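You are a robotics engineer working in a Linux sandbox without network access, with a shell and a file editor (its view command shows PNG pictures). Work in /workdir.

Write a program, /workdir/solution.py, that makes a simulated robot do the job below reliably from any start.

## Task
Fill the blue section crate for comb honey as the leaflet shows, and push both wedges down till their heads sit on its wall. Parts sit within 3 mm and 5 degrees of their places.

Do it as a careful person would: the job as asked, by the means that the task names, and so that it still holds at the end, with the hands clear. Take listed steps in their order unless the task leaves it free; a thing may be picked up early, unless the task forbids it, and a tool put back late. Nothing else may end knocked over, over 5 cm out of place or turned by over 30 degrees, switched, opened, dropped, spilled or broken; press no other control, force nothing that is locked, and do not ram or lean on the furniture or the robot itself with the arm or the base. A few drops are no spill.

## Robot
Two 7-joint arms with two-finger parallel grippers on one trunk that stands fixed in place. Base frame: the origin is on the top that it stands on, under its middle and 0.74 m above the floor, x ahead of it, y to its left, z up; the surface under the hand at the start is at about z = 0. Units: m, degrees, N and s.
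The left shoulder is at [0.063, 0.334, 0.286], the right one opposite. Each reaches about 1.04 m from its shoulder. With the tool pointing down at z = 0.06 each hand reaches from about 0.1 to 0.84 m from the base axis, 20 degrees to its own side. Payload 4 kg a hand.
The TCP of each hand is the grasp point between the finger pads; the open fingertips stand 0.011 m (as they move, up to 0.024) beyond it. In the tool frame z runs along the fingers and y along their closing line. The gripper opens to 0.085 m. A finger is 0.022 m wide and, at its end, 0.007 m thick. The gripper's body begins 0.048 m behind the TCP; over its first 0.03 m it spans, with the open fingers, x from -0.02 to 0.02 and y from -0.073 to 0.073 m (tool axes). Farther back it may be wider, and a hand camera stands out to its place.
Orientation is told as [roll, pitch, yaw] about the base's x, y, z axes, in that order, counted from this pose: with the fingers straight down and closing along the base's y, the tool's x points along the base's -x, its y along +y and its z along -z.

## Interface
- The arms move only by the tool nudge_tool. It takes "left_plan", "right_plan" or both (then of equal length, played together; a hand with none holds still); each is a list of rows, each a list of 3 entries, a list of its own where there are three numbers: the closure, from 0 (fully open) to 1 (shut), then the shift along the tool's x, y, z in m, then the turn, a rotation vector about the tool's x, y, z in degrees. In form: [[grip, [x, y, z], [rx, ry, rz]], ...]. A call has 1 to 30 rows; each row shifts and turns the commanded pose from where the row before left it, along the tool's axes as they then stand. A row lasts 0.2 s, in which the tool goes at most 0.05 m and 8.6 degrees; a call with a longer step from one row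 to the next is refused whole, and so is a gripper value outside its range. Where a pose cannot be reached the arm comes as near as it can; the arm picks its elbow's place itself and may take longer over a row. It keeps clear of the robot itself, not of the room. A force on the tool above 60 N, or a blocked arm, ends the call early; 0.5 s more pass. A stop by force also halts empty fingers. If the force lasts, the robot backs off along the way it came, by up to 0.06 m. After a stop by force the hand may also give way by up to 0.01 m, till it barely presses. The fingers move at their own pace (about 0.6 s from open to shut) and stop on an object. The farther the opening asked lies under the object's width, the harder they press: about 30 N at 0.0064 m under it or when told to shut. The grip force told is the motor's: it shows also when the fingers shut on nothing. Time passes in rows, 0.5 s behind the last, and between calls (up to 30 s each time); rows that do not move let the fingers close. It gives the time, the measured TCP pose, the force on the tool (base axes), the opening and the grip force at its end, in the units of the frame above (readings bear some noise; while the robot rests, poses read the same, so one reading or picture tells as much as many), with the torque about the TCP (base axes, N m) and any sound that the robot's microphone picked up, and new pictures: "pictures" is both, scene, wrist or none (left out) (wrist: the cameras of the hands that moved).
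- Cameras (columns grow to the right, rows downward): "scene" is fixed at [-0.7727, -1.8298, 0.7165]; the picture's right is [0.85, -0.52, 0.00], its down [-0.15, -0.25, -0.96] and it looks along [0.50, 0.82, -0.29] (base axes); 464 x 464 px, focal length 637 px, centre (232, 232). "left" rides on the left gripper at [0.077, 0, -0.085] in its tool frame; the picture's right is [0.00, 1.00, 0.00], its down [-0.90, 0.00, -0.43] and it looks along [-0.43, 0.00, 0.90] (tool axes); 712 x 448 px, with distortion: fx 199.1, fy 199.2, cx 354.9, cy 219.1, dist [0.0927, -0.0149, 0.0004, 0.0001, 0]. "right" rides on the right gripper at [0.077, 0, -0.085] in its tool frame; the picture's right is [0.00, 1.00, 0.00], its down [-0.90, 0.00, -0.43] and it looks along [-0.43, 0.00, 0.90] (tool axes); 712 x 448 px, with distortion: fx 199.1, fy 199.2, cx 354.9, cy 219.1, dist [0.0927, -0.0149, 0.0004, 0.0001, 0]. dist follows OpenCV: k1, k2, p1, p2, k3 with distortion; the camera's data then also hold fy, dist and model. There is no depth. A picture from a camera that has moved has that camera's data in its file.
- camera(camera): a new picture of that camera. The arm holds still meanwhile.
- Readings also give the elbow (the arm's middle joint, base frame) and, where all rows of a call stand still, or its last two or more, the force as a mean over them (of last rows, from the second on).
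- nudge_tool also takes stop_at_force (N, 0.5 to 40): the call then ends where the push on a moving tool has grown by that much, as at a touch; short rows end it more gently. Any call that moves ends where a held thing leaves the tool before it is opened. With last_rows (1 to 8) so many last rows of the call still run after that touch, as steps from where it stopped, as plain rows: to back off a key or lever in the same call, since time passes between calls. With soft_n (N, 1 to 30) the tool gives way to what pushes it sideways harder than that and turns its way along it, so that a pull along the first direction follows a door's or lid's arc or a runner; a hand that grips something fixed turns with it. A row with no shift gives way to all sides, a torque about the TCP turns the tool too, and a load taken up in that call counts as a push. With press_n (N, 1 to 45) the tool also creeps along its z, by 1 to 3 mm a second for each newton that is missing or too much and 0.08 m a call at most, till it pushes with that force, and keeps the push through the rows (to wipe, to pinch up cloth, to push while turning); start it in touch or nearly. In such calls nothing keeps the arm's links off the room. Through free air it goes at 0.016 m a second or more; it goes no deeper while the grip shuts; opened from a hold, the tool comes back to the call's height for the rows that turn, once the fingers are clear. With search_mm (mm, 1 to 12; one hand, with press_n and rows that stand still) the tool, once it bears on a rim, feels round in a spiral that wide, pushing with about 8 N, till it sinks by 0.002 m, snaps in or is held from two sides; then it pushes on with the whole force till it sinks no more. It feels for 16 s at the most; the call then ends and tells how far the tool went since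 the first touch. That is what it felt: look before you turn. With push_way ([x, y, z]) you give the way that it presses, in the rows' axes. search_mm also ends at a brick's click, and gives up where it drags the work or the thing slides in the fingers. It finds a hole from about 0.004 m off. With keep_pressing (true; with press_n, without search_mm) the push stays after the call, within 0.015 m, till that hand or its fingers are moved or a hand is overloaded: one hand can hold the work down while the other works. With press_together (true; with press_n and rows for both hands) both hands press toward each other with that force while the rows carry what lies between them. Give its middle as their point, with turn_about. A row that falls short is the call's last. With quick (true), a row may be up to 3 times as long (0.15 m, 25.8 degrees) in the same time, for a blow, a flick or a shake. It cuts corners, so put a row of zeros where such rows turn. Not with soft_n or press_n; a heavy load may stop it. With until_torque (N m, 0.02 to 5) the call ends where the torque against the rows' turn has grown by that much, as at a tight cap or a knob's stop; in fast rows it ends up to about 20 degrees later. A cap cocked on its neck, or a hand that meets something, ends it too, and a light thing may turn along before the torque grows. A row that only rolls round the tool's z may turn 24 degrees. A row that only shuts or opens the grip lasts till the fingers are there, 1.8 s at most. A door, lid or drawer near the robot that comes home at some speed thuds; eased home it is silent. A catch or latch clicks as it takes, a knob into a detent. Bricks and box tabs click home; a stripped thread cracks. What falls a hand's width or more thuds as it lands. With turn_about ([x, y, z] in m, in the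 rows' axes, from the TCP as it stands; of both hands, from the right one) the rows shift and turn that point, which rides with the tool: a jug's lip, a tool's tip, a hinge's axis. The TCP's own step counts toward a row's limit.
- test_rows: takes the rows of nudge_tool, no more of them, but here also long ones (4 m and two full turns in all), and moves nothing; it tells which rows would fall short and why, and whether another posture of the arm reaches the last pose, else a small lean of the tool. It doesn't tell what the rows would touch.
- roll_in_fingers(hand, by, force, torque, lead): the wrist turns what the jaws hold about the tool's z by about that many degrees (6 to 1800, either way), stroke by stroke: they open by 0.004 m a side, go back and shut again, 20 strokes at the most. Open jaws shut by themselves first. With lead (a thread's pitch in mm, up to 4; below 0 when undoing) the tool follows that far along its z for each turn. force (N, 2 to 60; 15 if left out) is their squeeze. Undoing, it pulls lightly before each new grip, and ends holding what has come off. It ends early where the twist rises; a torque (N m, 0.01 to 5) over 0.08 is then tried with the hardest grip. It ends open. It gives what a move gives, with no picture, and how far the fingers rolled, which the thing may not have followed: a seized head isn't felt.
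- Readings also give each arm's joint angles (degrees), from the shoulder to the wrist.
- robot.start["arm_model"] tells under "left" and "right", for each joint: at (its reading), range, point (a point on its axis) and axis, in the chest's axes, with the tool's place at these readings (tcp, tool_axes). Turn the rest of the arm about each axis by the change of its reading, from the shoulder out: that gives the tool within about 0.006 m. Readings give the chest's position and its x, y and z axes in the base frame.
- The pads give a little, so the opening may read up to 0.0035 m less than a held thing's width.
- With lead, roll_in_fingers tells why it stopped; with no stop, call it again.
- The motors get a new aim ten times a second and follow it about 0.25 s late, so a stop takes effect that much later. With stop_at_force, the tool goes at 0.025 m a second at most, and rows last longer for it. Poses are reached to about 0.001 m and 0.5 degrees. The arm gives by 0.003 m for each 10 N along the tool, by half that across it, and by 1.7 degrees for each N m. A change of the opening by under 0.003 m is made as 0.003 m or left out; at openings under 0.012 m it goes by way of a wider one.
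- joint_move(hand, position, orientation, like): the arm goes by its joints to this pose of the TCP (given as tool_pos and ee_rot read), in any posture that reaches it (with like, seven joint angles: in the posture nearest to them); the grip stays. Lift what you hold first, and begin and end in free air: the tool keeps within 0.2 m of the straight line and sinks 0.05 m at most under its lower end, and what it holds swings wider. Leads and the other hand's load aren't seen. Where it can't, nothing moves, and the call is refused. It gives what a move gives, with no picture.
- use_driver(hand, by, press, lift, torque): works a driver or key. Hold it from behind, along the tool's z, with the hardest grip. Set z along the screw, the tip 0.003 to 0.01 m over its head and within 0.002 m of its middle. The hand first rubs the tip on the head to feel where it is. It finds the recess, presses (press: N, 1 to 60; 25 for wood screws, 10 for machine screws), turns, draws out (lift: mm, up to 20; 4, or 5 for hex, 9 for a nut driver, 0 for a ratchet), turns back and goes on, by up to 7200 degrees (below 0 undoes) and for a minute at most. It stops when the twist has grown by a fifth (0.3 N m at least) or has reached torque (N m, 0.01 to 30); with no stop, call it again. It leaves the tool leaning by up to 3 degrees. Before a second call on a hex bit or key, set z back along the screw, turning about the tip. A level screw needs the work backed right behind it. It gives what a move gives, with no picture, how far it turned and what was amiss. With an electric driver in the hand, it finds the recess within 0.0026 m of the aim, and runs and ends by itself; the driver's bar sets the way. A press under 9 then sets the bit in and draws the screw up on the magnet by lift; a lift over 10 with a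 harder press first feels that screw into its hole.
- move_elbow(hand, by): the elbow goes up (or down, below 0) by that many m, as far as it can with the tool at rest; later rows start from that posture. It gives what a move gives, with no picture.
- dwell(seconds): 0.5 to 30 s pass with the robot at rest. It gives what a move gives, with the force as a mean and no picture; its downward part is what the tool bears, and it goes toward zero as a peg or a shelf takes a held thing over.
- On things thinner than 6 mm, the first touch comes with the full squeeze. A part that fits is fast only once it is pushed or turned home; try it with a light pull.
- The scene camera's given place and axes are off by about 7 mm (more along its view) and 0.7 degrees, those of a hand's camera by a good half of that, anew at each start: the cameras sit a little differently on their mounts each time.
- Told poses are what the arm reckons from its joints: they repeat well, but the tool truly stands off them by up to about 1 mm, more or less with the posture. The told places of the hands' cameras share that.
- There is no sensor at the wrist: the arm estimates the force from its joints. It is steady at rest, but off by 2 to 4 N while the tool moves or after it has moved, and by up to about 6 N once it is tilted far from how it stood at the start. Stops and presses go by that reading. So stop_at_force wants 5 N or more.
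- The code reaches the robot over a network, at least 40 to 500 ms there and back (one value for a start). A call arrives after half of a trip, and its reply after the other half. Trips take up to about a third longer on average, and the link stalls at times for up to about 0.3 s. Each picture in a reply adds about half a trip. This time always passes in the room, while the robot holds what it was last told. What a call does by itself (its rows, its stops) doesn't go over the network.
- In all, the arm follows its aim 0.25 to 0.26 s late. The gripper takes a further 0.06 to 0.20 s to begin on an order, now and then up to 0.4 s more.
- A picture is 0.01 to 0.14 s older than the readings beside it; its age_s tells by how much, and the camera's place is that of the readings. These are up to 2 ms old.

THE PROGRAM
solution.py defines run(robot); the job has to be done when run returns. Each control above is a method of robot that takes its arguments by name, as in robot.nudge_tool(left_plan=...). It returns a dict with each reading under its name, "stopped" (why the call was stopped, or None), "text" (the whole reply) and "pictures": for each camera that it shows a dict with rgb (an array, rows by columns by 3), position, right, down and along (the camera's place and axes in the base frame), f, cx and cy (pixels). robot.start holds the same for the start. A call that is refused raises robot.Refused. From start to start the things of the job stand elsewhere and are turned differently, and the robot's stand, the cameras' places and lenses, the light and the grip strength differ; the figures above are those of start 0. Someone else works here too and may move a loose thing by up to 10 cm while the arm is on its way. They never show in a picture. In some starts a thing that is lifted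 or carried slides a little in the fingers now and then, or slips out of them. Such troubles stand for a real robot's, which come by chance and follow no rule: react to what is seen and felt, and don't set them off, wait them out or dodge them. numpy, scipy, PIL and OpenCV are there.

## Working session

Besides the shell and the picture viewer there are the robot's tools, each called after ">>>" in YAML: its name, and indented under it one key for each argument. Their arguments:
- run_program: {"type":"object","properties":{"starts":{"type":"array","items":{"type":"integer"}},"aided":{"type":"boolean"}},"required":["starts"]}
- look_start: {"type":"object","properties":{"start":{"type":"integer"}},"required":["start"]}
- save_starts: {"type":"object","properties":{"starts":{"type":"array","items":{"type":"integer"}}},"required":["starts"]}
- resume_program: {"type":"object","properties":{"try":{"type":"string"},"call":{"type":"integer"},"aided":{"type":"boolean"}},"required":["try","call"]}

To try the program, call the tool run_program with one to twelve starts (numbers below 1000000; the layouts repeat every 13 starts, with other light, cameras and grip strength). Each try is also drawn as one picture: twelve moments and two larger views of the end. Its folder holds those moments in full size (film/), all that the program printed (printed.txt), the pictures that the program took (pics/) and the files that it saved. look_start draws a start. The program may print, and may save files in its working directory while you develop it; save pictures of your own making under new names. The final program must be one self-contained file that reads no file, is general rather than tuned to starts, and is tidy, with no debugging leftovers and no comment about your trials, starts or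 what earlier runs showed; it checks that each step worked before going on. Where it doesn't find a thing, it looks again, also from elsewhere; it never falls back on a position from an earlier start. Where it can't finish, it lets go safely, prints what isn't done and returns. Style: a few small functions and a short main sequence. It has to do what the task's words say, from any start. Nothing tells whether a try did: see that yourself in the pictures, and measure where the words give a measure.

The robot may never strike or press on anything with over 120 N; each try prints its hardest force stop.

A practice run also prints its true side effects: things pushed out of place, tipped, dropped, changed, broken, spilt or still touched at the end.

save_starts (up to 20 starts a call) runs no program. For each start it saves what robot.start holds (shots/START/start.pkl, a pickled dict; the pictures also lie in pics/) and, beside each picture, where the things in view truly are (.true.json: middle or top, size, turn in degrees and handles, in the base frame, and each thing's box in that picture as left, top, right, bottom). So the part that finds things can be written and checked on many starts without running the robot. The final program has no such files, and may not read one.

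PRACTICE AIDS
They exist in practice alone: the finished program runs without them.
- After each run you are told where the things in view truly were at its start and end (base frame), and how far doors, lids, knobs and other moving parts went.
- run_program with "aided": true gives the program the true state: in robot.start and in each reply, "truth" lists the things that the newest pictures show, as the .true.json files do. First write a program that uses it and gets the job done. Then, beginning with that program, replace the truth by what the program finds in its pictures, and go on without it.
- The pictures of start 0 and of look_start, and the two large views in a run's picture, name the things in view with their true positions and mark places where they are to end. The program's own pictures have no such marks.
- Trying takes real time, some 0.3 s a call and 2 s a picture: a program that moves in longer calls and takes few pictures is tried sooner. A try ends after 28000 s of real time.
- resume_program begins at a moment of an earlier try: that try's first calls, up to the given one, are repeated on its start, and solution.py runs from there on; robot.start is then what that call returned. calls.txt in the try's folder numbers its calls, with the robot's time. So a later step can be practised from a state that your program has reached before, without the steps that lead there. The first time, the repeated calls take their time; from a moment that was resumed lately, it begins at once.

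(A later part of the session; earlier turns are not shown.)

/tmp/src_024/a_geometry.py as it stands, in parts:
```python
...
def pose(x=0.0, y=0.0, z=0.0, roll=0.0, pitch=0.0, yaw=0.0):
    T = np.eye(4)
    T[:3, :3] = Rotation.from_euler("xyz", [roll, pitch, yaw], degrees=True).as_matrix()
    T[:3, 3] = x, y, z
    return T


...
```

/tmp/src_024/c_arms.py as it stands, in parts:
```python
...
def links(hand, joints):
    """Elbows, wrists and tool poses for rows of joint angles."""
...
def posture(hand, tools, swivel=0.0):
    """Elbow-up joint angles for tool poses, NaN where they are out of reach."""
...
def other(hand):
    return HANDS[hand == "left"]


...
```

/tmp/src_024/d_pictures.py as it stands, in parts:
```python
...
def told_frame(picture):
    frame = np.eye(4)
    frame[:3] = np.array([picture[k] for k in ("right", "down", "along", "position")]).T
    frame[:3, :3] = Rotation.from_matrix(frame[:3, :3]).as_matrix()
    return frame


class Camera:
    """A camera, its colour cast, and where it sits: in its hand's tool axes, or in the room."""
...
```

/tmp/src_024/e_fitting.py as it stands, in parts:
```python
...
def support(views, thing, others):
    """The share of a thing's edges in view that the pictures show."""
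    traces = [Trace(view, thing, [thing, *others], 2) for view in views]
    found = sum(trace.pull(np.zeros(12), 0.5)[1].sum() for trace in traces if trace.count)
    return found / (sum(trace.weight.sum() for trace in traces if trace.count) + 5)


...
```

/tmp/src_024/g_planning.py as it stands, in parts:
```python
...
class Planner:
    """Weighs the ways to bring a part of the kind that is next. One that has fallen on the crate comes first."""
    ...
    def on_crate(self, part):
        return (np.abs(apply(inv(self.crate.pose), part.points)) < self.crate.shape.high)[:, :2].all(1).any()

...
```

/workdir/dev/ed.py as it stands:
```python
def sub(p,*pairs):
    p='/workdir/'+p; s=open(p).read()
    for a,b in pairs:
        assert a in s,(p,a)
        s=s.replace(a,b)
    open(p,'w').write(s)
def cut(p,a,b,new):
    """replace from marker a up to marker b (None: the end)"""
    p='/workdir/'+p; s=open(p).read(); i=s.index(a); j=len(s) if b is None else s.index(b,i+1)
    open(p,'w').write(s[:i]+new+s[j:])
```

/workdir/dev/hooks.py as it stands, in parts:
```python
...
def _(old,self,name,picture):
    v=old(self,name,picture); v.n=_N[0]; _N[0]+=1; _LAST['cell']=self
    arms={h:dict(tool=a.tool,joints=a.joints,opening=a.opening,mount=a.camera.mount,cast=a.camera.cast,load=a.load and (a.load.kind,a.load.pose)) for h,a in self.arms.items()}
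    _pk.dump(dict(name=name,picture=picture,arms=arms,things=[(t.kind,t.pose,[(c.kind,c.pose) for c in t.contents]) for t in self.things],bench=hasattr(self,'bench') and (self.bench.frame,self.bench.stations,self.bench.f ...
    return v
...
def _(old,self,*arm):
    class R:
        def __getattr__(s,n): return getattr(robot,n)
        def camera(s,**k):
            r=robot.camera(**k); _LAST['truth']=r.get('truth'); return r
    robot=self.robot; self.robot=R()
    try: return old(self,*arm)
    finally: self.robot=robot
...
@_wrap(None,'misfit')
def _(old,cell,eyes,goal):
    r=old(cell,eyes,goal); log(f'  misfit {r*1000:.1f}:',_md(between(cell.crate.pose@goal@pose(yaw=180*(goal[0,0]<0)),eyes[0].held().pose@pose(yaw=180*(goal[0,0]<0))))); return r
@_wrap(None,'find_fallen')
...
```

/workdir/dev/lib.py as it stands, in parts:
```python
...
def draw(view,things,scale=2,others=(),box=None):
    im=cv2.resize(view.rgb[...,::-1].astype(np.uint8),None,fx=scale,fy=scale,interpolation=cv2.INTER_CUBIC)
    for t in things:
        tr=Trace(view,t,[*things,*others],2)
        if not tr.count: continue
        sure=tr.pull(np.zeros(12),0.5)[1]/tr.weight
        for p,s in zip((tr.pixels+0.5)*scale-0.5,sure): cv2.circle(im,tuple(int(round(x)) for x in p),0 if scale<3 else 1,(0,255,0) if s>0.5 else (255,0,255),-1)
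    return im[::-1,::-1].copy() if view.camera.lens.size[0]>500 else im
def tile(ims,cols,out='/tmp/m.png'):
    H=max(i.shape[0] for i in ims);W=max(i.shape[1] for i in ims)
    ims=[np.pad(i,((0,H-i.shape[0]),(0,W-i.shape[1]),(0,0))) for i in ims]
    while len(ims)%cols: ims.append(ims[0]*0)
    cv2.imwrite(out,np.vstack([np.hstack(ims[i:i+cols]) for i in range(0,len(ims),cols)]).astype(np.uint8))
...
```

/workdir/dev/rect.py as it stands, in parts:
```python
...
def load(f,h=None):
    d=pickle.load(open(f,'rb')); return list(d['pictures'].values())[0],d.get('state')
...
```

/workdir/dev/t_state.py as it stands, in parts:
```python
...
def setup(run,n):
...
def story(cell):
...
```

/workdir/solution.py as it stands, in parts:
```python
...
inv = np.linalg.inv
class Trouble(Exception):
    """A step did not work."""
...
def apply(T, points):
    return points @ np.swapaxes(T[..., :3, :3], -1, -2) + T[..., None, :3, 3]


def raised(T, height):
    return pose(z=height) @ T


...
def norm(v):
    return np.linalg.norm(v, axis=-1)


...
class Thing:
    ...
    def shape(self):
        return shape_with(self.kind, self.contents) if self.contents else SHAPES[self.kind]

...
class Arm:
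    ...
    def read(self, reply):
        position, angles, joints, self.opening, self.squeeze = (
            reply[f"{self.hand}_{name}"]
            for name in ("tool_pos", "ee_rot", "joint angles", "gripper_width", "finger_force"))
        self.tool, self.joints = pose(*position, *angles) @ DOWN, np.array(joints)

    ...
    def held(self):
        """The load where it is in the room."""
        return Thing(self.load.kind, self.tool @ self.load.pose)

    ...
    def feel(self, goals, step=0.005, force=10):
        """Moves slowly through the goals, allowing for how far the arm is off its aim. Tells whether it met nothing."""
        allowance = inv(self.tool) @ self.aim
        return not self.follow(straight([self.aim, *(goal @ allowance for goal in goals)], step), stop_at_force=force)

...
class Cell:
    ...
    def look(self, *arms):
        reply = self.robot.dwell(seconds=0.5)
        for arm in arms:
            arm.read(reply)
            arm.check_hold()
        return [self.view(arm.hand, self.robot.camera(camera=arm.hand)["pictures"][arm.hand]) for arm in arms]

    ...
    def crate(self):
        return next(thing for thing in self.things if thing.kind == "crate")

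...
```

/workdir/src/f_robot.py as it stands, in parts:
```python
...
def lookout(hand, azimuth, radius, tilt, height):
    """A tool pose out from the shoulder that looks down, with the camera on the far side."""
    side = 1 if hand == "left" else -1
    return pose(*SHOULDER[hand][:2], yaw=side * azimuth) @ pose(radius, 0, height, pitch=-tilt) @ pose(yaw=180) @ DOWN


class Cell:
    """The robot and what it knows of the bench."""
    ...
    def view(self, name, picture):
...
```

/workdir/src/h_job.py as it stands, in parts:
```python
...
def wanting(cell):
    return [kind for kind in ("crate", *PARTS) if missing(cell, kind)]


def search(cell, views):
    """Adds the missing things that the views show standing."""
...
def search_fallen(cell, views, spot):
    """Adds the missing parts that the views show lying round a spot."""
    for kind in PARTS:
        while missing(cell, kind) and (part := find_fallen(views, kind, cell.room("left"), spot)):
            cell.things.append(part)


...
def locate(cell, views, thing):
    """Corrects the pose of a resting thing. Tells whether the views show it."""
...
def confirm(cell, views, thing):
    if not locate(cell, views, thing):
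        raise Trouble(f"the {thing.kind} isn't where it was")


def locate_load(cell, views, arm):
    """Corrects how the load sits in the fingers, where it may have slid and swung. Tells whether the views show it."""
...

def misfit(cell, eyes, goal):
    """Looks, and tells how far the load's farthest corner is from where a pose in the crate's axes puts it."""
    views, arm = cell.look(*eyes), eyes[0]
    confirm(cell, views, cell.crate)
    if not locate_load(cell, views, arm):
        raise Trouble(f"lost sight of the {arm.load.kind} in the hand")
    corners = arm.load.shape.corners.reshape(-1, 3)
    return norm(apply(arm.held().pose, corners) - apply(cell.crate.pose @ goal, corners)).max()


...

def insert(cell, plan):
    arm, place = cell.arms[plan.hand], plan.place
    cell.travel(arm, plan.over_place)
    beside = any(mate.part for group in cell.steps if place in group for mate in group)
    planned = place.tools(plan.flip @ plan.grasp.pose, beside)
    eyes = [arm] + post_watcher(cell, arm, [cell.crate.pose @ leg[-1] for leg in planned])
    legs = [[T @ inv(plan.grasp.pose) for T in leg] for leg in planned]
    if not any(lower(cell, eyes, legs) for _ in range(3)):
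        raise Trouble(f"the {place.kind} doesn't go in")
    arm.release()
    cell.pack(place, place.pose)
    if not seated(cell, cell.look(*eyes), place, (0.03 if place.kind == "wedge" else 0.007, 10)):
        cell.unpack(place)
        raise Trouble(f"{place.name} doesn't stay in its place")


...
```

View /tmp/m.png

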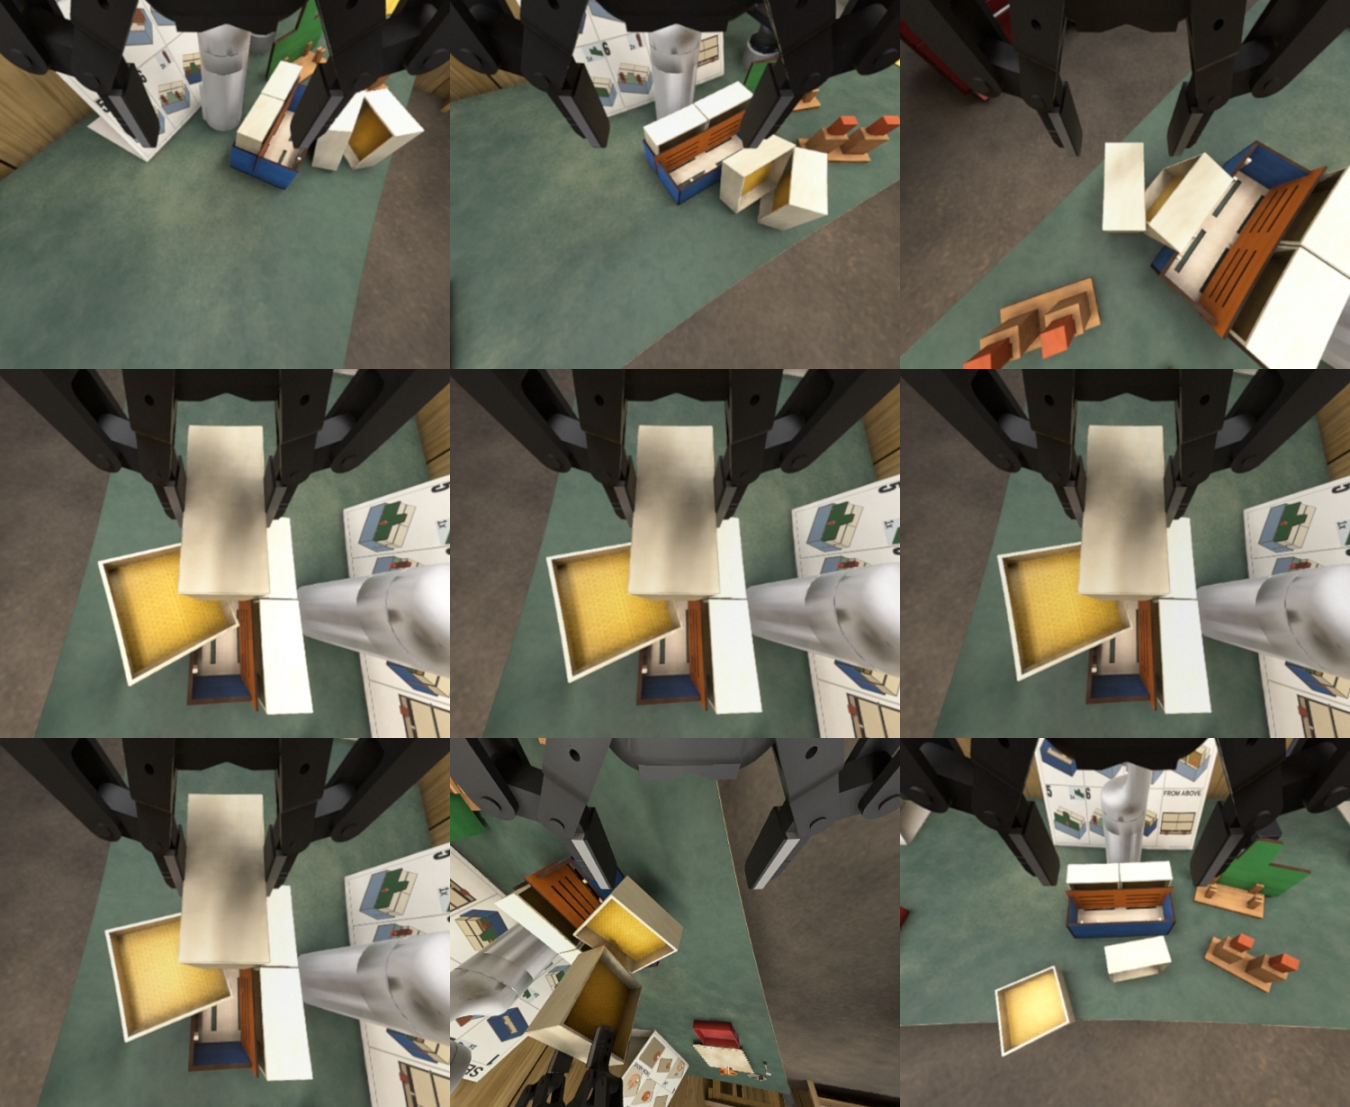

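```bash
cd /workdir; cp solution.py /tmp/solution_024.py; python - <<'E'
exec(open('dev/ed.py').read())
cut('src/h_job.py','def misfit(','def insert(','''def misfit(cell, eyes, goal, hidden=False):
    """Looks, and tells how far the load's farthest corner is from where a pose in the crate's axes puts it.

    Where the crate may hide the load and it doesn't show, it counts as sitting in the fingers as last seen."""
    views, arm = cell.look(*eyes), eyes[0]
    confirm(cell, views, cell.crate)
    if not (locate_load(cell, views, arm) or hidden):
        raise Trouble(f"lost sight of the {arm.load.kind} in the hand")
    corners = arm.load.shape.corners.reshape(-1, 3)
    return norm(apply(arm.held().pose, corners) - apply(cell.crate.pose @ goal, corners)).max()


def lower(cell, eyes, legs):
    """Takes the load through the legs of its way in, looking after each. Tells whether it arrived, else backs out."""
    arm, height = eyes[0], eyes[0].tool[2, 3]

    def carry(leg, last):
        free = arm.feel([cell.crate.pose @ T @ inv(arm.load.pose) for T in leg], 0.004)
        return free, misfit(cell, eyes, leg[-1], last)

    misfit(cell, eyes, legs[0][0])
    for number, leg in enumerate(legs):
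        last = leg is legs[-1]
        free, off = carry(leg, last)
        if free and off > 0.002 and (number < 2 or len(leg) == 1):
            free, off = carry(leg[-1:], last)
        if off > (0.007 if last and arm.load.kind == "wedge" else 0.004) or not (free or last):
            arm.feel([raised(arm.tool, height - arm.tool[2, 3])])
            return False
    return True


''')
sub('dev/hooks.py',("def _(old,cell,eyes,goal):\n    r=old(cell,eyes,goal)","def _(old,cell,eyes,goal,*a):\n    r=old(cell,eyes,goal,*a)"))
E
python dev/build.py hooks; cat dev/story.sh
```

```text
1883 lines
for r in "$@"; do echo "== $r"; grep -E 'PLAN|STOP|TROUBLE|SWING|UNSEATED|DROP|FALLEN|SKIP' runs/$r/log.txt | sed -E 's/PLAN (a|the) //; s/section of the //; s/ grasp \[[^]]*\] z/ z/; s/ x \[.*//; s/STOP (left|right) stopped[^:]*: (.{22}).*/STOP(\2)/; s/ +/ /g; s/\[ /[/g; s/ \]/]/g' | uniq -f1 | cut -c1-130; done
```

>>> run_program:
  starts: [407,403]
  aided: true

```text
start 407: the program ran to its end; ended at 848 s after 444 calls; force stops 0; side effects: none; picture: runs/025_start407/film.png
truly, at the start (base frame, m): section crate middle [0.207, -0.338, 0.038], turned 93.0 degrees; slotted separator middle [0.18, -0.062, 0.047], turned 71.0 degrees; honey section middle [0.372, -0.55, 0.054], turned 75.0 degrees; honey section middle [0.362, -0.285, 0.054], turned -43.0 degrees; honey section middle [0.21, -0.562, 0.054], turned 3.0 degrees; honey section middle [0.067, -0.468, 0.054], turned 73.0 degrees; follower board middle [0.132, -0.046, 0.078], turned 71.0 degrees; wedge middle [0.319, -0.106, 0.051], turned 58.0 degrees; wedge middle [0.355, -0.046, 0.051], turned 58.0 degrees; wedge rack middle [0.339, -0.077, 0.03], turned 58.0 degrees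; scrap tray middle [0.275, -0.905, 0.015], turned 90.0 degrees
truly, at the end (base frame, m): section crate middle [0.209, -0.337, 0.038], turned 93.0 degrees; slotted separator middle [0.199, -0.338, 0.051], turned 93.0 degrees; honey section middle [0.227, -0.391, 0.059], turned 93.0 degrees; honey section middle [0.222, -0.281, 0.059], turned -87.0 degrees; honey section middle [0.17, -0.284, 0.059], turned 93.0 degrees; honey section middle [0.175, -0.393, 0.059], turned 93.0 degrees; follower board middle [0.254, -0.335, 0.073], turned 93.0 degrees; wedge middle [0.265, -0.269, 0.064], turned 93.0 degrees; wedge middle [0.272, -0.399, 0.064], turned 93.0 degrees; fittings box leaflet middle [-0.094, 0.55, 0.133], turned 90.0 degrees; yellow fittings box right side middle [0.124, 0.602, 0.002], turned to 0.0 degrees (shut 90.0, open 0.0); yellow fittings box right back ear middle [0.125, 0.501, 0.002], turned to 0.0 degrees (shut 90.0, open 0.0); yellow fittings box middle [0.235, 0.602, 0.002], turned 180.0 degrees; yellow fittings box back wall middle [0.235, 0.501, 0.002], turned to -0.0 degrees (shut 90.0, open 0.0); yellow fittings box right lid wing middle [0.135, 0.402, 0.002], turned to 0.0 degrees (shut 90.0, open 0.0); section crate leaflet middle [-0.109, -0.33, 0.133], turned 88.0 degrees
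truly, parts that move: yellow fittings box left back ear turns from 90 (shut) to 0 (open) degrees: 0 at the start, 0 to 0 on the way, 0 at the end; yellow fittings box left side turns from 90 (shut) to 0 (open) degrees: 0 at the start, 0 to 0 on the way, 0 at the end; yellow fittings box left lid wing turns from 90 (shut) to 0 (open) degrees: 0 at the start, 0 to 0 on the way, 0 at the end; yellow fittings box back wall turns from 90 (shut) to 0 (open) degrees: -0 at the start, -0 to -0 on the way, -0 at the end; yellow fittings box lid turns from 90 (shut) to 0 (open) degrees: 0 at the start, 0 to 0 on the way, 0 at the end; yellow fittings box right side turns from 90 (shut) to 0 (open) degrees: 0 at the start, 0 to 0 on the way, 0 at the end; yellow fittings box right back ear turns from 90 (shut) to 0 (open) degrees: 0 at the start, 0 to 0 on the way, 0 at the end; yellow fittings box right lid wing turns from 90 (shut) to 0 (open) degrees: 0 at the start, 0 to 0 on the way, 0 at the end
The crate is filled and wedged.

start 403: the program ran to its end; ended at 829 s after 477 calls; force stops 0; side effects: none; picture: runs/025_start403/film.png
truly, at the start (base frame, m): section crate middle [0.216, -0.371, 0.038], turned 90.0 degrees; slotted separator middle [0.238, -0.698, 0.047], turned -80.0 degrees; honey section middle [0.01, -0.211, 0.054], turned -78.0 degrees; honey section middle [0.094, -0.151, 0.054], turned -90.0 degrees; honey section middle [0.192, -0.138, 0.054], turned -95.0 degrees; honey section middle [0.284, -0.156, 0.054], turned -74.0 degrees; follower board middle [0.287, -0.689, 0.078], turned -80.0 degrees; wedge middle [0.123, -0.543, 0.051], turned -93.0 degrees; wedge middle [0.118, -0.612, 0.051], turned -93.0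 degrees; wedge rack middle [0.119, -0.577, 0.03], turned -93.0 degrees; board rack middle [0.263, -0.693, 0.021], turned -80.0 degrees; section crate leaflet middle [0.483, -0.357, 0.133], turned -82.0 degrees
truly, at the end (base frame, m): section crate middle [0.216, -0.376, 0.038], turned 90.0 degrees; slotted separator middle [0.205, -0.376, 0.051], turned -90.0 degrees; honey section middle [0.18, -0.431, 0.059], turned 90.0 degrees; honey section middle [0.179, -0.321, 0.059], turned -90.0 degrees; honey section middle [0.23, -0.322, 0.059], turned -90.0 degrees; honey section middle [0.231, -0.431, 0.059], turned -90.0 degrees; follower board middle [0.26, -0.376, 0.073], turned -90.0 degrees; wedge middle [0.275, -0.311, 0.064], turned 90.0 degrees; wedge middle [0.276, -0.44, 0.064], turned 90.0 degrees; wedge rack middle [0.119, -0.578, 0.03], turned -94.0 degrees; board rack middle [0.263, -0.693, 0.021], turned -80.0 degrees
truly, parts that move: yellow fittings box lid flap turns from 90 (shut) to 0 (open) degrees: 0 at the start, 0 to 0 on the way, 0 at the end; yellow fittings box right lid wing turns from 90 (shut) to 0 (open) degrees: 0 at the start, 0 to 0 on the way, 0 at the end; yellow fittings box lid turns from 90 (shut) to 0 (open) degrees: 0 at the start, 0 to 0 on the way, 0 at the end; yellow fittings box left lid wing turns from 90 (shut) to 0 (open) degrees: 0 at the start, 0 to 0 on the way, 0 at the end; yellow fittings box right back ear turns from 90 (shut) to 0 (open) degrees: 0 at the start, 0 to 0 on the way, 0 at the end
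The crate is filled and wedged.
```

```bash
cd /workdir; grep -E "PLAN|STOCK" runs/025_start407/log.txt | cut -c1-110; grep -n -m1 -A3 "PLAN a section of the front" runs/025_start407/log.txt | cut -c1-100; grep -B2 -m1 "PLAN a section of the front" runs/025_start407/log.txt | cut -c1-100;  ls runs/024_start407/pics | grep png | sed -n '56,80p' | sed 's/.png//; s/_left/l/; s/_right/r/' | tr '\n' ' '; awk '{printf "%s:%.0f:%s ", $1,$2,substr($4,1,1)}' runs/024_start407/calls.txt | cut -d' ' -f 175-260
```

```text
[0] STOCK
[76] PLAN the separator [0.    0.011 0.013] w3 left effort 7.2 part [ 0.179 -0.062  0.01 ] grasp [0.085 0.    
[155] PLAN a section of the back row [0.054 0.037 0.005] w48 right effort 11.3 part [ 0.21  -0.562  0.   ] gra
[258] PLAN a section of the back row [-0.054  0.037  0.005] w48 right effort 8.8 part [ 0.067 -0.468 -0.   ] g
[356] PLAN a section of the front row [-0.054 -0.015  0.005] w48 right effort 5.3 part [ 0.372 -0.551 -0.   ] 
[442] PLAN a section of the front row [ 0.054 -0.015  0.005] w48 left effort 3.7 part [ 0.361 -0.285 -0.   ] g
[516] PLAN the follower [ 0.    -0.044  0.005] w10 left effort 2.7 part [ 0.132 -0.046  0.01 ] grasp [0.004 0.
[596] PLAN a wedge [-0.065 -0.06   0.023] w24 right effort 3.0 part [ 0.355 -0.046  0.01 ] grasp [-0.    -0.00
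[684] PLAN a wedge [ 0.065 -0.06   0.023] w24 left effort 0.4 part [ 0.318 -0.106  0.01 ] grasp [0.   0.   0.0
198:[356] PLAN a section of the front row [-0.054 -0.015  0.005] w48 right effort 5.3 part [ 0.372 -
199-[373]   travel left [-90.  -1.  -0. 102.  -0.  80.   0.] off [10. -0. 10.  0.  0.  0. -0.]
200-[374]   grip 59.0 -> 58.9 0.0N
201-[383]   travel right [-52.  25.  -0.  96. -17.  73. 134.] off [-1.  0. -1. -0.  0.  0. -0.]
[356]   v58+ sec 0.70 at -54.3 37.1 5.0 0.2 -0.1 -0.7 moved 0.2 -0.0 -0.2 0.1 -0.1 -0.7 | cra 0.75 
[356] SEATED section 0.2 0.1 0.0 0.2 -0.1 -0.7
[356] PLAN a section of the front row [-0.054 -0.015  0.005] w48 right effort 5.3 part [ 0.372 -0.55
198l 201r 202l 207r 208l 217r 221r 230l 234r 239l 247r 250r 253r 256r 259r 263r 268r 271r 275r 278r 285r 288r 299r 300l 303r 175:359:d 176:359:c 177:360:c 178:370:j 179:372:j 180:375:j 181:377:j 182:378:n 183:386:j 184:388:d 185:388:c 186:392:n 187:393:d 188:394:c 189:396:n 190:398:n 191:401:n 192:402:n 193:404:j 194:405:n 195:407:n 196:408:d 197:409:c 198:416:j 199:417:d 200:417:c 201:422:j 202:425:j 203:428:j 204:429:d 205:430:c 206:433:j 207:436:j 208:440:j 209:442:j 210:443:n 211:444:d 212:445:c 213:447:j 214:448:d 215:448:c 216:451:j 217:452:d 218:452:c 219:455:j 220:456:d 221:457:c 222:459:j 223:461:d 224:461:c 225:464:j 226:465:d 227:466:c 228:469:j 229:474:j 230:479:j 231:480:d 232:480:c 233:483:j 234:484:d 235:484:c 236:487:j 237:489:d 238:489:c 239:492:j 240:493:d 241:493:c 242:497:j 243:501:j 244:513:n 245:521:j 246:522:d 247:522:c 248:526:n 249:528:d 250:528:c 251:530:n 252:532:n 253:536:n 254:537:n 255:539:j 256:540:n 257:544:j 258:548:j 259:549:d 260:549:c
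```

```bash
cd /workdir; cat > dev/t_pics.py <<'E'
# rebuilds views from a plain run's pictures, with the calibration of a logged run of the same start
exec(open('/workdir/dev/t_state.py').read().split("if sys.argv[0]")[0])
def pic_view(run,name,ref,n):
    d=pickle.load(open(f'/workdir/runs/{ref}/v{n:03d}.pkl','rb')); hand=name.split('_')[1]
    d0=next(x for x in (pickle.load(open(f'/workdir/runs/{ref}/v{i:03d}.pkl','rb')) for i in range(3)) if x['name']==hand)
    cam=Camera(d0['picture'],d0['arms'][hand]['tool']); p=json.load(open(f'/workdir/runs/{run}/pics/{name}.json'))
    p['rgb']=cv2.imread(f'/workdir/runs/{run}/pics/{name}.png')[...,::-1].copy()
    tool=told_frame(p)@inv(cam.mount); cam.mount=d['arms'][hand]['mount']; cam.cast=d['arms'][hand]['cast']
    cam=CAMS.setdefault((run,hand),cam)
    park=posture(other(hand),lookout(other(hand),90,0.3,0,0.34))[0]
    arms={hand:NS(camera=cam,tool=tool,joints=posture(hand,tool)[0],opening=0.085),other(hand):NS(tool=links(other(hand),park)[2][0],joints=park,opening=0.085)}
    return Cell.view(NS(arms=arms),hand,p)
CAMS={}
if __name__=='__main__':
    ref='025_start407'; cell=setup(ref,60)
    V=[pic_view('024_start407',n,ref,60) for n in '230_left 234_left 239_left 247_right 250_right 253_right 256_right 259_right 263_right 268_right 271_right 275_right 278_right'.split()]
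    cell.things=[t for t in cell.things if not (t.kind=='section' and t.pose[1,3]<-0.5)]
    for t in cell.things: print(t.kind,locate(cell,V[:9],t),t.pose[:3,3])
    cell.centre=cell.crate.pose[:2,3]; search(cell,V); print(wanting(cell)); search_fallen(cell,V,np.array([0.3,-0.33]))
    for t in cell.things:
        if t.kind=='section': print(t.pose[:3].round(3),support(V,t,[x for x in cell.things if x is not t]),Planner(cell).on_crate(t),apply(inv(cell.crate.pose),t.points).min(0),apply(inv(cell.crate.pose),t.points).max(0))
    tile([draw(v,[t for t in cell.things if t.kind=='section'],1.6,[t for t in cell.things if t.kind!='section'])[60:560,300:1000] for v in V[-4:]],2)
    print(story(cell))
E
OMP_NUM_THREADS=1 python dev/t_pics.py
```

```text
Traceback (most recent call last):
  File "/workdir/dev/t_pics.py", line 16, in <module>
    V=[pic_view('024_start407',n,ref,60) for n in '230_left 234_left 239_left 247_right 250_right 253_right 256_right 259_right 263_right 268_right 271_right 275_right 278_right'.split()]
       ~~~~~~~~^^^^^^^^^^^^^^^^^^^^^^^^^
  File "/workdir/dev/t_pics.py", line 6, in pic_view
    cam=Camera(d0['picture'],d0['arms'][hand]['tool']); p=json.load(open(f'/workdir/runs/{run}/pics/{name}.json'))
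                                                                    ~~~~^^^^^^^^^^^^^^^^^^^^^^^^^^^^^^^^^^^^^^^^^
FileNotFoundError: [Errno 2] No such file or directory: '/workdir/runs/024_start407/pics/234_left.json'
```

View /tmp/m.png

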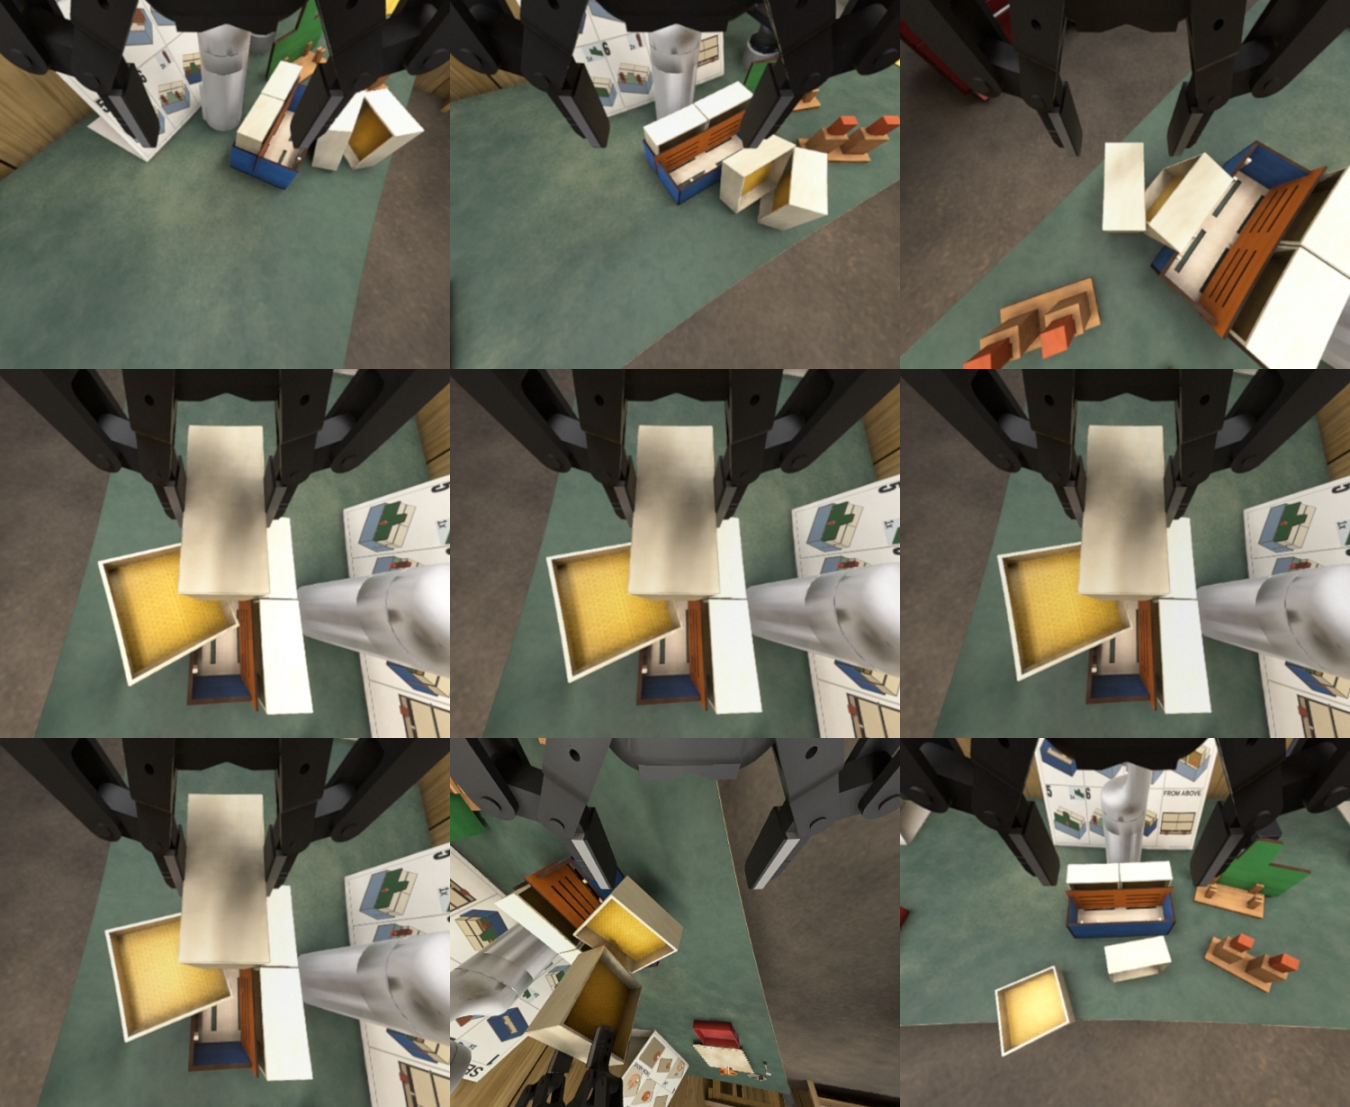

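```bash
cd /workdir; ls; ls dev; wc -l src/*.py; cat dev/t_pics.py
```

```text
dev
old
pics
runs
shots
solution.py
src
src_before_recovery
start0
truth.py
base0.py
bench0_009_start0.pkl
bench0_014_start13.pkl
bench10_010_start10.pkl
bench10_014_start23.pkl
bench11_010_start11.pkl
bench11_014_start24.pkl
bench12_010_start12.pkl
bench1_009_start1.pkl
bench1_014_start14.pkl
bench2_009_start2.pkl
bench2_014_start15.pkl
bench3_010_start3.pkl
bench3_014_start16.pkl
bench4_010_start4.pkl
bench4_014_start17.pkl
bench5_009_start5.pkl
bench5_014_start18.pkl
bench6_010_start6.pkl
bench6_014_start19.pkl
bench7_010_start20.pkl
bench8_010_start8.pkl
bench8_014_start21.pkl
bench9_010_start9.pkl
bench9_014_start22.pkl
brief.sh
build.py
cases.pkl
collect.py
crate_fit.py
dims.py
droplist.py
drops.py
ed.py
fake.py
fallen0.pkl
fallen1.pkl
feas.py
held.py
hooks.py
kin0.py
kin1.py
lay.py
lib.py
lint.py
mast.py
mont.py
moves.py
near.py
rect.py
show.py
slides.py
slips.py
story.sh
t_cand.py
t_col.py
t_fall.py
t_fall2.py
t_fall3.py
t_find.py
t_hand.py
t_load.py
t_mc.py
t_pads.py
t_pics.py
t_plan.py
t_post.py
t_post2.py
t_post3.py
t_real.py
t_start.py
t_start2.py
t_state.py
t_ver.py
t_wall.py
t_why.py
t_why2.py
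t_why3.py
t_why4.py
zoom.py
  149 src/a_geometry.py
  101 src/b_parts.py
  139 src/c_arms.py
  163 src/d_pictures.py
  153 src/e_fitting.py
  165 src/ea_finding.py
  343 src/f_robot.py
  282 src/g_planning.py
  307 src/h_job.py
 1802 total
# rebuilds views from a plain run's pictures, with the calibration of a logged run of the same start
exec(open('/workdir/dev/t_state.py').read().split("if sys.argv[0]")[0])
def pic_view(run,name,ref,n):
    d=pickle.load(open(f'/workdir/runs/{ref}/v{n:03d}.pkl','rb')); hand=name.split('_')[1]
    d0=next(x for x in (pickle.load(open(f'/workdir/runs/{ref}/v{i:03d}.pkl','rb')) for i in range(3)) if x['name']==hand)
    cam=Camera(d0['picture'],d0['arms'][hand]['tool']); p=json.load(open(f'/workdir/runs/{run}/pics/{name}.json'))
    p['rgb']=cv2.imread(f'/workdir/runs/{run}/pics/{name}.png')[...,::-1].copy()
    tool=told_frame(p)@inv(cam.mount); cam.mount=d['arms'][hand]['mount']; cam.cast=d['arms'][hand]['cast']
    cam=CAMS.setdefault((run,hand),cam)
    park=posture(other(hand),lookout(other(hand),90,0.3,0,0.34))[0]
    arms={hand:NS(camera=cam,tool=tool,joints=posture(hand,tool)[0],opening=0.085),other(hand):NS(tool=links(other(hand),park)[2][0],joints=park,opening=0.085)}
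    return Cell.view(NS(arms=arms),hand,p)
CAMS={}
if __name__=='__main__':
    ref='025_start407'; cell=setup(ref,60)
    V=[pic_view('024_start407',n,ref,60) for n in '230_left 234_left 239_left 247_right 250_right 253_right 256_right 259_right 263_right 268_right 271_right 275_right 278_right'.split()]
    cell.things=[t for t in cell.things if not (t.kind=='section' and t.pose[1,3]<-0.5)]
    for t in cell.things: print(t.kind,locate(cell,V[:9],t),t.pose[:3,3])
    cell.centre=cell.crate.pose[:2,3]; search(cell,V); print(wanting(cell)); search_fallen(cell,V,np.array([0.3,-0.33]))
    for t in cell.things:
        if t.kind=='section': print(t.pose[:3].round(3),support(V,t,[x for x in cell.things if x is not t]),Planner(cell).on_crate(t),apply(inv(cell.crate.pose),t.points).min(0),apply(inv(cell.crate.pose),t.points).max(0))
    tile([draw(v,[t for t in cell.things if t.kind=='section'],1.6,[t for t in cell.things if t.kind!='section'])[60:560,300:1000] for v in V[-4:]],2)
    print(story(cell))
```

```bash
cd /workdir; cat src/h_job.py
```

```text
# ---------------------------------------------------------------- knowing where things are

STOCK = {"crate": 1, "section": 4, "separator": 1, "follower": 1, "wedge rack": 1, "wedge": 2}


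def park_both(cell):
    views = []
    for arm in sorted(cell.arms.values(), key=lambda arm: -abs(arm.tool[1, 3])):
        cell.park(arm)
        views += cell.look(arm)
    return views


def blue_spot(views, bench):
    grid = plane(0.05, 0.01)
    blue = sum(ndimage.gaussian_filter(view.shows("blue", grid), 5) for view in views)
    return grid.reshape(-1, 3)[(blue * (bench.depth(grid) > 0.26)).argmax(), :2]


def get_bearings(cell):
    """Finds the bench and the crate's whereabouts, and learns how the hands' cameras sit and see. Gives their views."""
    for arm in cell.arms.values():
        arm.rise(LEAFLET_HEIGHT + 0.03)
    views = cell.start_views + park_both(cell)
    cell.bench = find_bench(views)
    cell.centre = blue_spot(views, cell.bench)
    views += cell.survey(cell.centre, 0.48, 7)
    for arm in cell.arms.values():
        calibrate(arm.camera, views)
        balance(arm.camera, views, cell.bench)
    cell.bench, cell.start_views = find_bench(views), None
    return [view for view in views if view.camera is not cell.scene_camera]


def missing(cell, kind):
    return STOCK[kind] - sum(thing.kind == kind for thing in (*cell.things, *cell.contents()))


def wanting(cell):
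    return [kind for kind in ("crate", *PARTS) if missing(cell, kind)]


def search(cell, views):
    """Adds the missing things that the views show standing."""
    for kind in STOCK:
        if missing(cell, kind) and kind == "wedge":
            for rack in [thing for thing in cell.things if thing.kind == "wedge rack"]:
                cell.things += wedges_in(rack, views, [thing for thing in cell.things if thing is not rack])
        elif missing(cell, kind):
            model = Thing(kind, None, cell.contents() if kind == "crate" else ())
            cell.things += find(views, model, missing(cell, kind), cell.things, cell.bench, cell.centre)
            fit(views, {thing: seen_from(thing.pose, STANDING) for thing in cell.things}, (), TURNED_MOUNT, BLURS[2:])
        if missing(cell, "crate"):
            return
        cell.centre = cell.crate.pose[:2, 3]
    boards = [thing for kind in ("separator", "follower") for thing in cell.things if thing.kind == kind]
    if len(boards) == 2 and (rack := rack_under(*boards)):
        cell.things = [thing for thing in cell.things if thing.kind != rack.kind] + [rack]


def search_fallen(cell, views, spot):
    """Adds the missing parts that the views show lying round a spot."""
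    for kind in PARTS:
        while missing(cell, kind) and (part := find_fallen(views, kind, cell.room("left"), spot)):
            cell.things.append(part)


def take_stock(cell):
    """Looks the bench over, forgets what isn't where it was, and searches for what is missing from ever more places."""
    views = get_bearings(cell) if cell.start_views else park_both(cell) + cell.survey(cell.centre, 0.48, 7)
    lost = [thing for thing in cell.things if not locate(cell, views, thing) and thing.kind != "board rack"]
    cell.things = [thing for thing in cell.things if thing not in lost]
    search(cell, views)
    lost = [arm.dropped for arm in cell.arms.values() if arm.dropped] + lost
    spots = [(thing.middle[:2], 0.15) for thing in lost[:3]]
    for spot, radius in spots + [(cell.centre + aside * cell.bench.frame[:2, 1], 0.25) for aside in (0, 0.3, -0.3)]:
        if wanting(cell):
            views += cell.survey(spot, radius, 4)
            search(cell, views)
            if not missing(cell, "crate"):
                search_fallen(cell, views, spot)
    if wanting(cell):
        raise Trouble("can't find the " + " and the ".join(wanting(cell)))
    chart(cell.bench, views, cell.things)


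def locate(cell, views, thing):
    """Corrects the pose of a resting thing. Tells whether the views show it."""
    others = [t for t in cell.things if t is not thing] + [arm.held() for arm in cell.arms.values() if arm.load]
    share, seen = best_fit(views, around(thing), others, OTHER_ARM)
    if share > SEEN:
        thing.pose = seen.pose
    return share > SEEN


def confirm(cell, views, thing):
    if not locate(cell, views, thing):
        raise Trouble(f"the {thing.kind} isn't where it was")


def locate_load(cell, views, arm):
    """Corrects how the load sits in the fingers, where it may have slid and swung. Tells whether the views show it."""
    pads, crate = arm.tool @ pose(z=0.012), cell.crate
    firm, loose = (seen_from(arm.load.pose, slack(0.5 + 6 * k, 0.5, 0.5 + 6 * k, 0.4, 0.4 + 4 * k, 0.4))
                   for k in (0, 1 if len(views) > 1 else 0.2))
    slides = [(0, 0, firm, BLURS), (0, 0, loose, BLURS[2:]), (0, 0, loose, BLURS)]
    slides += [(0, 0, FALLEN, (8, *BLURS))] if arm.load.kind == "section" else []
    slides += [(drop, swing, loose, BLURS) for swing in (0, 8, -8, 16, -16, 26, -26, 38, -38) for drop in (0.003, 0.01)]
    guesses = (({Thing(arm.load.kind, raised(pads @ pose(pitch=swing) @ inv(pads) @ arm.held().pose, -drop)): play,
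                 replace(crate): slack(1, 1, 1, 0.2, 0.2, 0.5)}, blurs) for drop, swing, play, blurs in slides)
    share, held, seen = best_fit(views, guesses, [thing for thing in cell.things if thing is not crate], OTHER_ARM, 3)
    if share > SEEN:
        arm.load.pose = inv(arm.tool) @ crate.pose @ inv(seen.pose) @ held.pose
    return share > SEEN


def seated(cell, views, place, limits):
    """Measures a packed part against the crate. Tells whether it sits within a distance and an angle of its place."""
    crate = replace(cell.crate, contents=tuple(part for part in cell.crate.contents if part is not place.part))
    guesses = [({Thing(place.kind, raised(crate.pose @ place.pose, up)): SEATED, replace(crate): SEATED}, blurs)
               for up, blurs in ((0, BLURS[2:]), (0, BLURS), (0.008, BLURS), (0.016, BLURS), (0.024, BLURS))]
    share, part, crate = best_fit(views, guesses, [thing for thing in cell.things if thing.kind != "crate"], OTHER_ARM)
    seen = inv(crate.pose) @ part.pose
    if share > SEEN:
        cell.pack(place, seen)
    return share > SEEN and (apart(seen, place.pose) < limits).all()


# ---------------------------------------------------------------- the job

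MOST_TROUBLES, MOST_FETCHES = 10, 24


def pick(cell, plan):
    arm, part, grasp = cell.arms[plan.hand], plan.part, plan.grasp
    cell.park(cell.arms[other(plan.hand)])
    arm.grip(grasp.width + GAPE)
    cell.travel(arm, plan.over_part)
    for distance in (BACK_OFF, 0):
        confirm(cell, cell.look(arm), part)
        if not arm.feel([part.pose @ grasp.backed(distance)]):
            raise Trouble(f"the hand met something at the {part.kind}")
    arm.take(part, grasp)
    cell.things.remove(part)
    if not arm.feel([raised(arm.tool, 0.06)]):
        raise Trouble(f"the {part.kind} is stuck")
    arm.move(raised(arm.aim, LIFT - 0.06))


def post_watcher(cell, arm, tools):
    """Brings the free hand to where it sees the load from the side, while the arm passes these tool poses."""
    watcher = cell.arms[other(arm.hand)]
    watcher.grip(FULL_OPENING)
    now, low = cell.room(watcher.hand), posture(arm.hand, tools[-1])[0]
    stages = [(now, arm.held().middle - 0.04 * UP)]
    if np.isfinite(low).all():
        stages.append((replace(now, other_arm=low), tools[-1][:3, 3] * (1, 1, 0) + 0.085 * UP))
    for joints in islice(cell.side_posts(watcher, arm.tool[:3, 1], stages), 4):
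        with suppress(Trouble):
            cell.travel(watcher, joints)
            return [watcher]
    return []


def misfit(cell, eyes, goal, hidden=False):
    """Looks, and tells how far the load's farthest corner is from where a pose in the crate's axes puts it.

    Where the crate may hide the load and it doesn't show, it counts as sitting in the fingers as last seen."""
    views, arm = cell.look(*eyes), eyes[0]
    confirm(cell, views, cell.crate)
    if not (locate_load(cell, views, arm) or hidden):
        raise Trouble(f"lost sight of the {arm.load.kind} in the hand")
    corners = arm.load.shape.corners.reshape(-1, 3)
    return norm(apply(arm.held().pose, corners) - apply(cell.crate.pose @ goal, corners)).max()


def lower(cell, eyes, legs):
    """Takes the load through the legs of its way in, looking after each. Tells whether it arrived, else backs out."""
    arm, height = eyes[0], eyes[0].tool[2, 3]

    def carry(leg, last):
        free = arm.feel([cell.crate.pose @ T @ inv(arm.load.pose) for T in leg], 0.004)
        return free, misfit(cell, eyes, leg[-1], last)

    misfit(cell, eyes, legs[0][0])
    for number, leg in enumerate(legs):
        last = leg is legs[-1]
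        free, off = carry(leg, last)
        if free and off > 0.002 and (number < 2 or len(leg) == 1):
            free, off = carry(leg[-1:], last)
        if off > (0.007 if last and arm.load.kind == "wedge" else 0.004) or not (free or last):
            arm.feel([raised(arm.tool, height - arm.tool[2, 3])])
            return False
    return True


def insert(cell, plan):
    arm, place = cell.arms[plan.hand], plan.place
    cell.travel(arm, plan.over_place)
    beside = any(mate.part for group in cell.steps if place in group for mate in group)
    planned = place.tools(plan.flip @ plan.grasp.pose, beside)
    eyes = [arm] + post_watcher(cell, arm, [cell.crate.pose @ leg[-1] for leg in planned])
    legs = [[T @ inv(plan.grasp.pose) for T in leg] for leg in planned]
    if not any(lower(cell, eyes, legs) for _ in range(3)):
        raise Trouble(f"the {place.kind} doesn't go in")
    arm.release()
    cell.pack(place, place.pose)
    if not seated(cell, cell.look(*eyes), place, (0.03 if place.kind == "wedge" else 0.007, 10)):
        cell.unpack(place)
        raise Trouble(f"{place.name} doesn't stay in its place")


def set_down(cell, arm, above, target):
    """Carries the load to a posture above a pose, sets it down there and lets go."""
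    cell.travel(arm, above)
    eyes = [arm] + post_watcher(cell, arm, [target @ inv(arm.load.pose)])
    for height in (0.06, 0.037, 0.01, 0):
        locate_load(cell, cell.look(*eyes), arm)
        if not arm.feel([raised(target, height) @ inv(arm.load.pose)]):
            break
    cell.things.append(arm.held().top_up())
    arm.release()


def fetch_next(cell):
    """Brings the next part into the crate or to a stop. If that fails with the part still in the hand, it goes back."""
    if len(cell.tries) >= MOST_FETCHES:
        raise Trouble("too many tries")
    plan = plan_next(cell)
    cell.tries.append(plan)
    arm = cell.arms[plan.hand]
    try:
        pick(cell, plan)
        if isinstance(plan.place, Stop):
            set_down(cell, arm, plan.over_place, cell.crate.pose @ plan.place.pose @ plan.flip)
        else:
            insert(cell, plan)
    except Trouble:
        with suppress(Trouble):
            if arm.load:
                arm.rise()
                cell.park(cell.arms[other(plan.hand)])
                set_down(cell, arm, plan.over_part, plan.part.pose)
        raise


def press(cell, place):
    """Pushes a wedge down with the shut fingertips till they feel its head sit on the wall."""
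    before = cell.crate.pose
    hand, above, seat = plan_press(cell, before @ place.pose @ pose(z=SHAPES["wedge"].high[2]))
    arm = cell.arms[hand]
    cell.park(cell.arms[other(hand)])
    arm.grip(0)
    cell.travel(arm, above)
    confirm(cell, cell.look(arm), cell.crate)
    seat = cell.crate.pose @ inv(before) @ seat
    arm.feel([raised(seat, 0.035)])
    for force in (20, 35):
        arm.feel([raised(seat, -0.0004 * force)], 0.003, force)
        left = arm.tool[2, 3] - seat[2, 3]
        arm.move(raised(seat, max(left, 0) + 0.005))
        if left < 0.002:
            return arm.move(raised(seat, 0.08))
    raise Trouble("a wedge doesn't go down")


def inspect(cell):
    """Measures the parts in the crate but the separator, which the sections hide. A wedge amiss is to be set anew."""
    views = cell.survey(cell.crate.pose[:2, 3], 0.15, 4)
    confirm(cell, views, cell.crate)
    amiss = [place for place in cell.places[1:] if not seated(cell, views, place, (0.004, 5))]
    for place in amiss:
        if place.kind == "wedge":
            cell.unpack(place)
    if amiss:
        raise Trouble("out of place: " + ", ".join(place.name for place in amiss))


def free_hands(cell):
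    """Lowers what a hand still holds till it rests, lets go, and lifts the hands clear."""
    for arm in cell.arms.values():
        with suppress(Trouble):
            if arm.load:
                arm.feel([raised(arm.tool, -arm.held().points[:, 2].min())])
            if arm.squeeze > 5:
                arm.release()
            arm.rise(0.24)


def run(robot):
    cell, troubles = Cell(robot, leaflet_steps()), []
    while len(troubles) < MOST_TROUBLES and all(troubles.count(text) < 3 for text in troubles):
        try:
            take_stock(cell)
            while not all(place.part for place in cell.places):
                fetch_next(cell)
            for place in cell.steps[-1]:
                press(cell, place)
            inspect(cell)
            return print("The crate is filled and wedged.")
        except (Trouble, robot.Refused) as trouble:
            print("Trouble:", trouble)
            troubles.append(str(trouble))
            free_hands(cell)
    left_out = ", ".join(place.name for place in cell.places if not place.part)
    print("Not done:", left_out or "seating all parts and the wedges")
```

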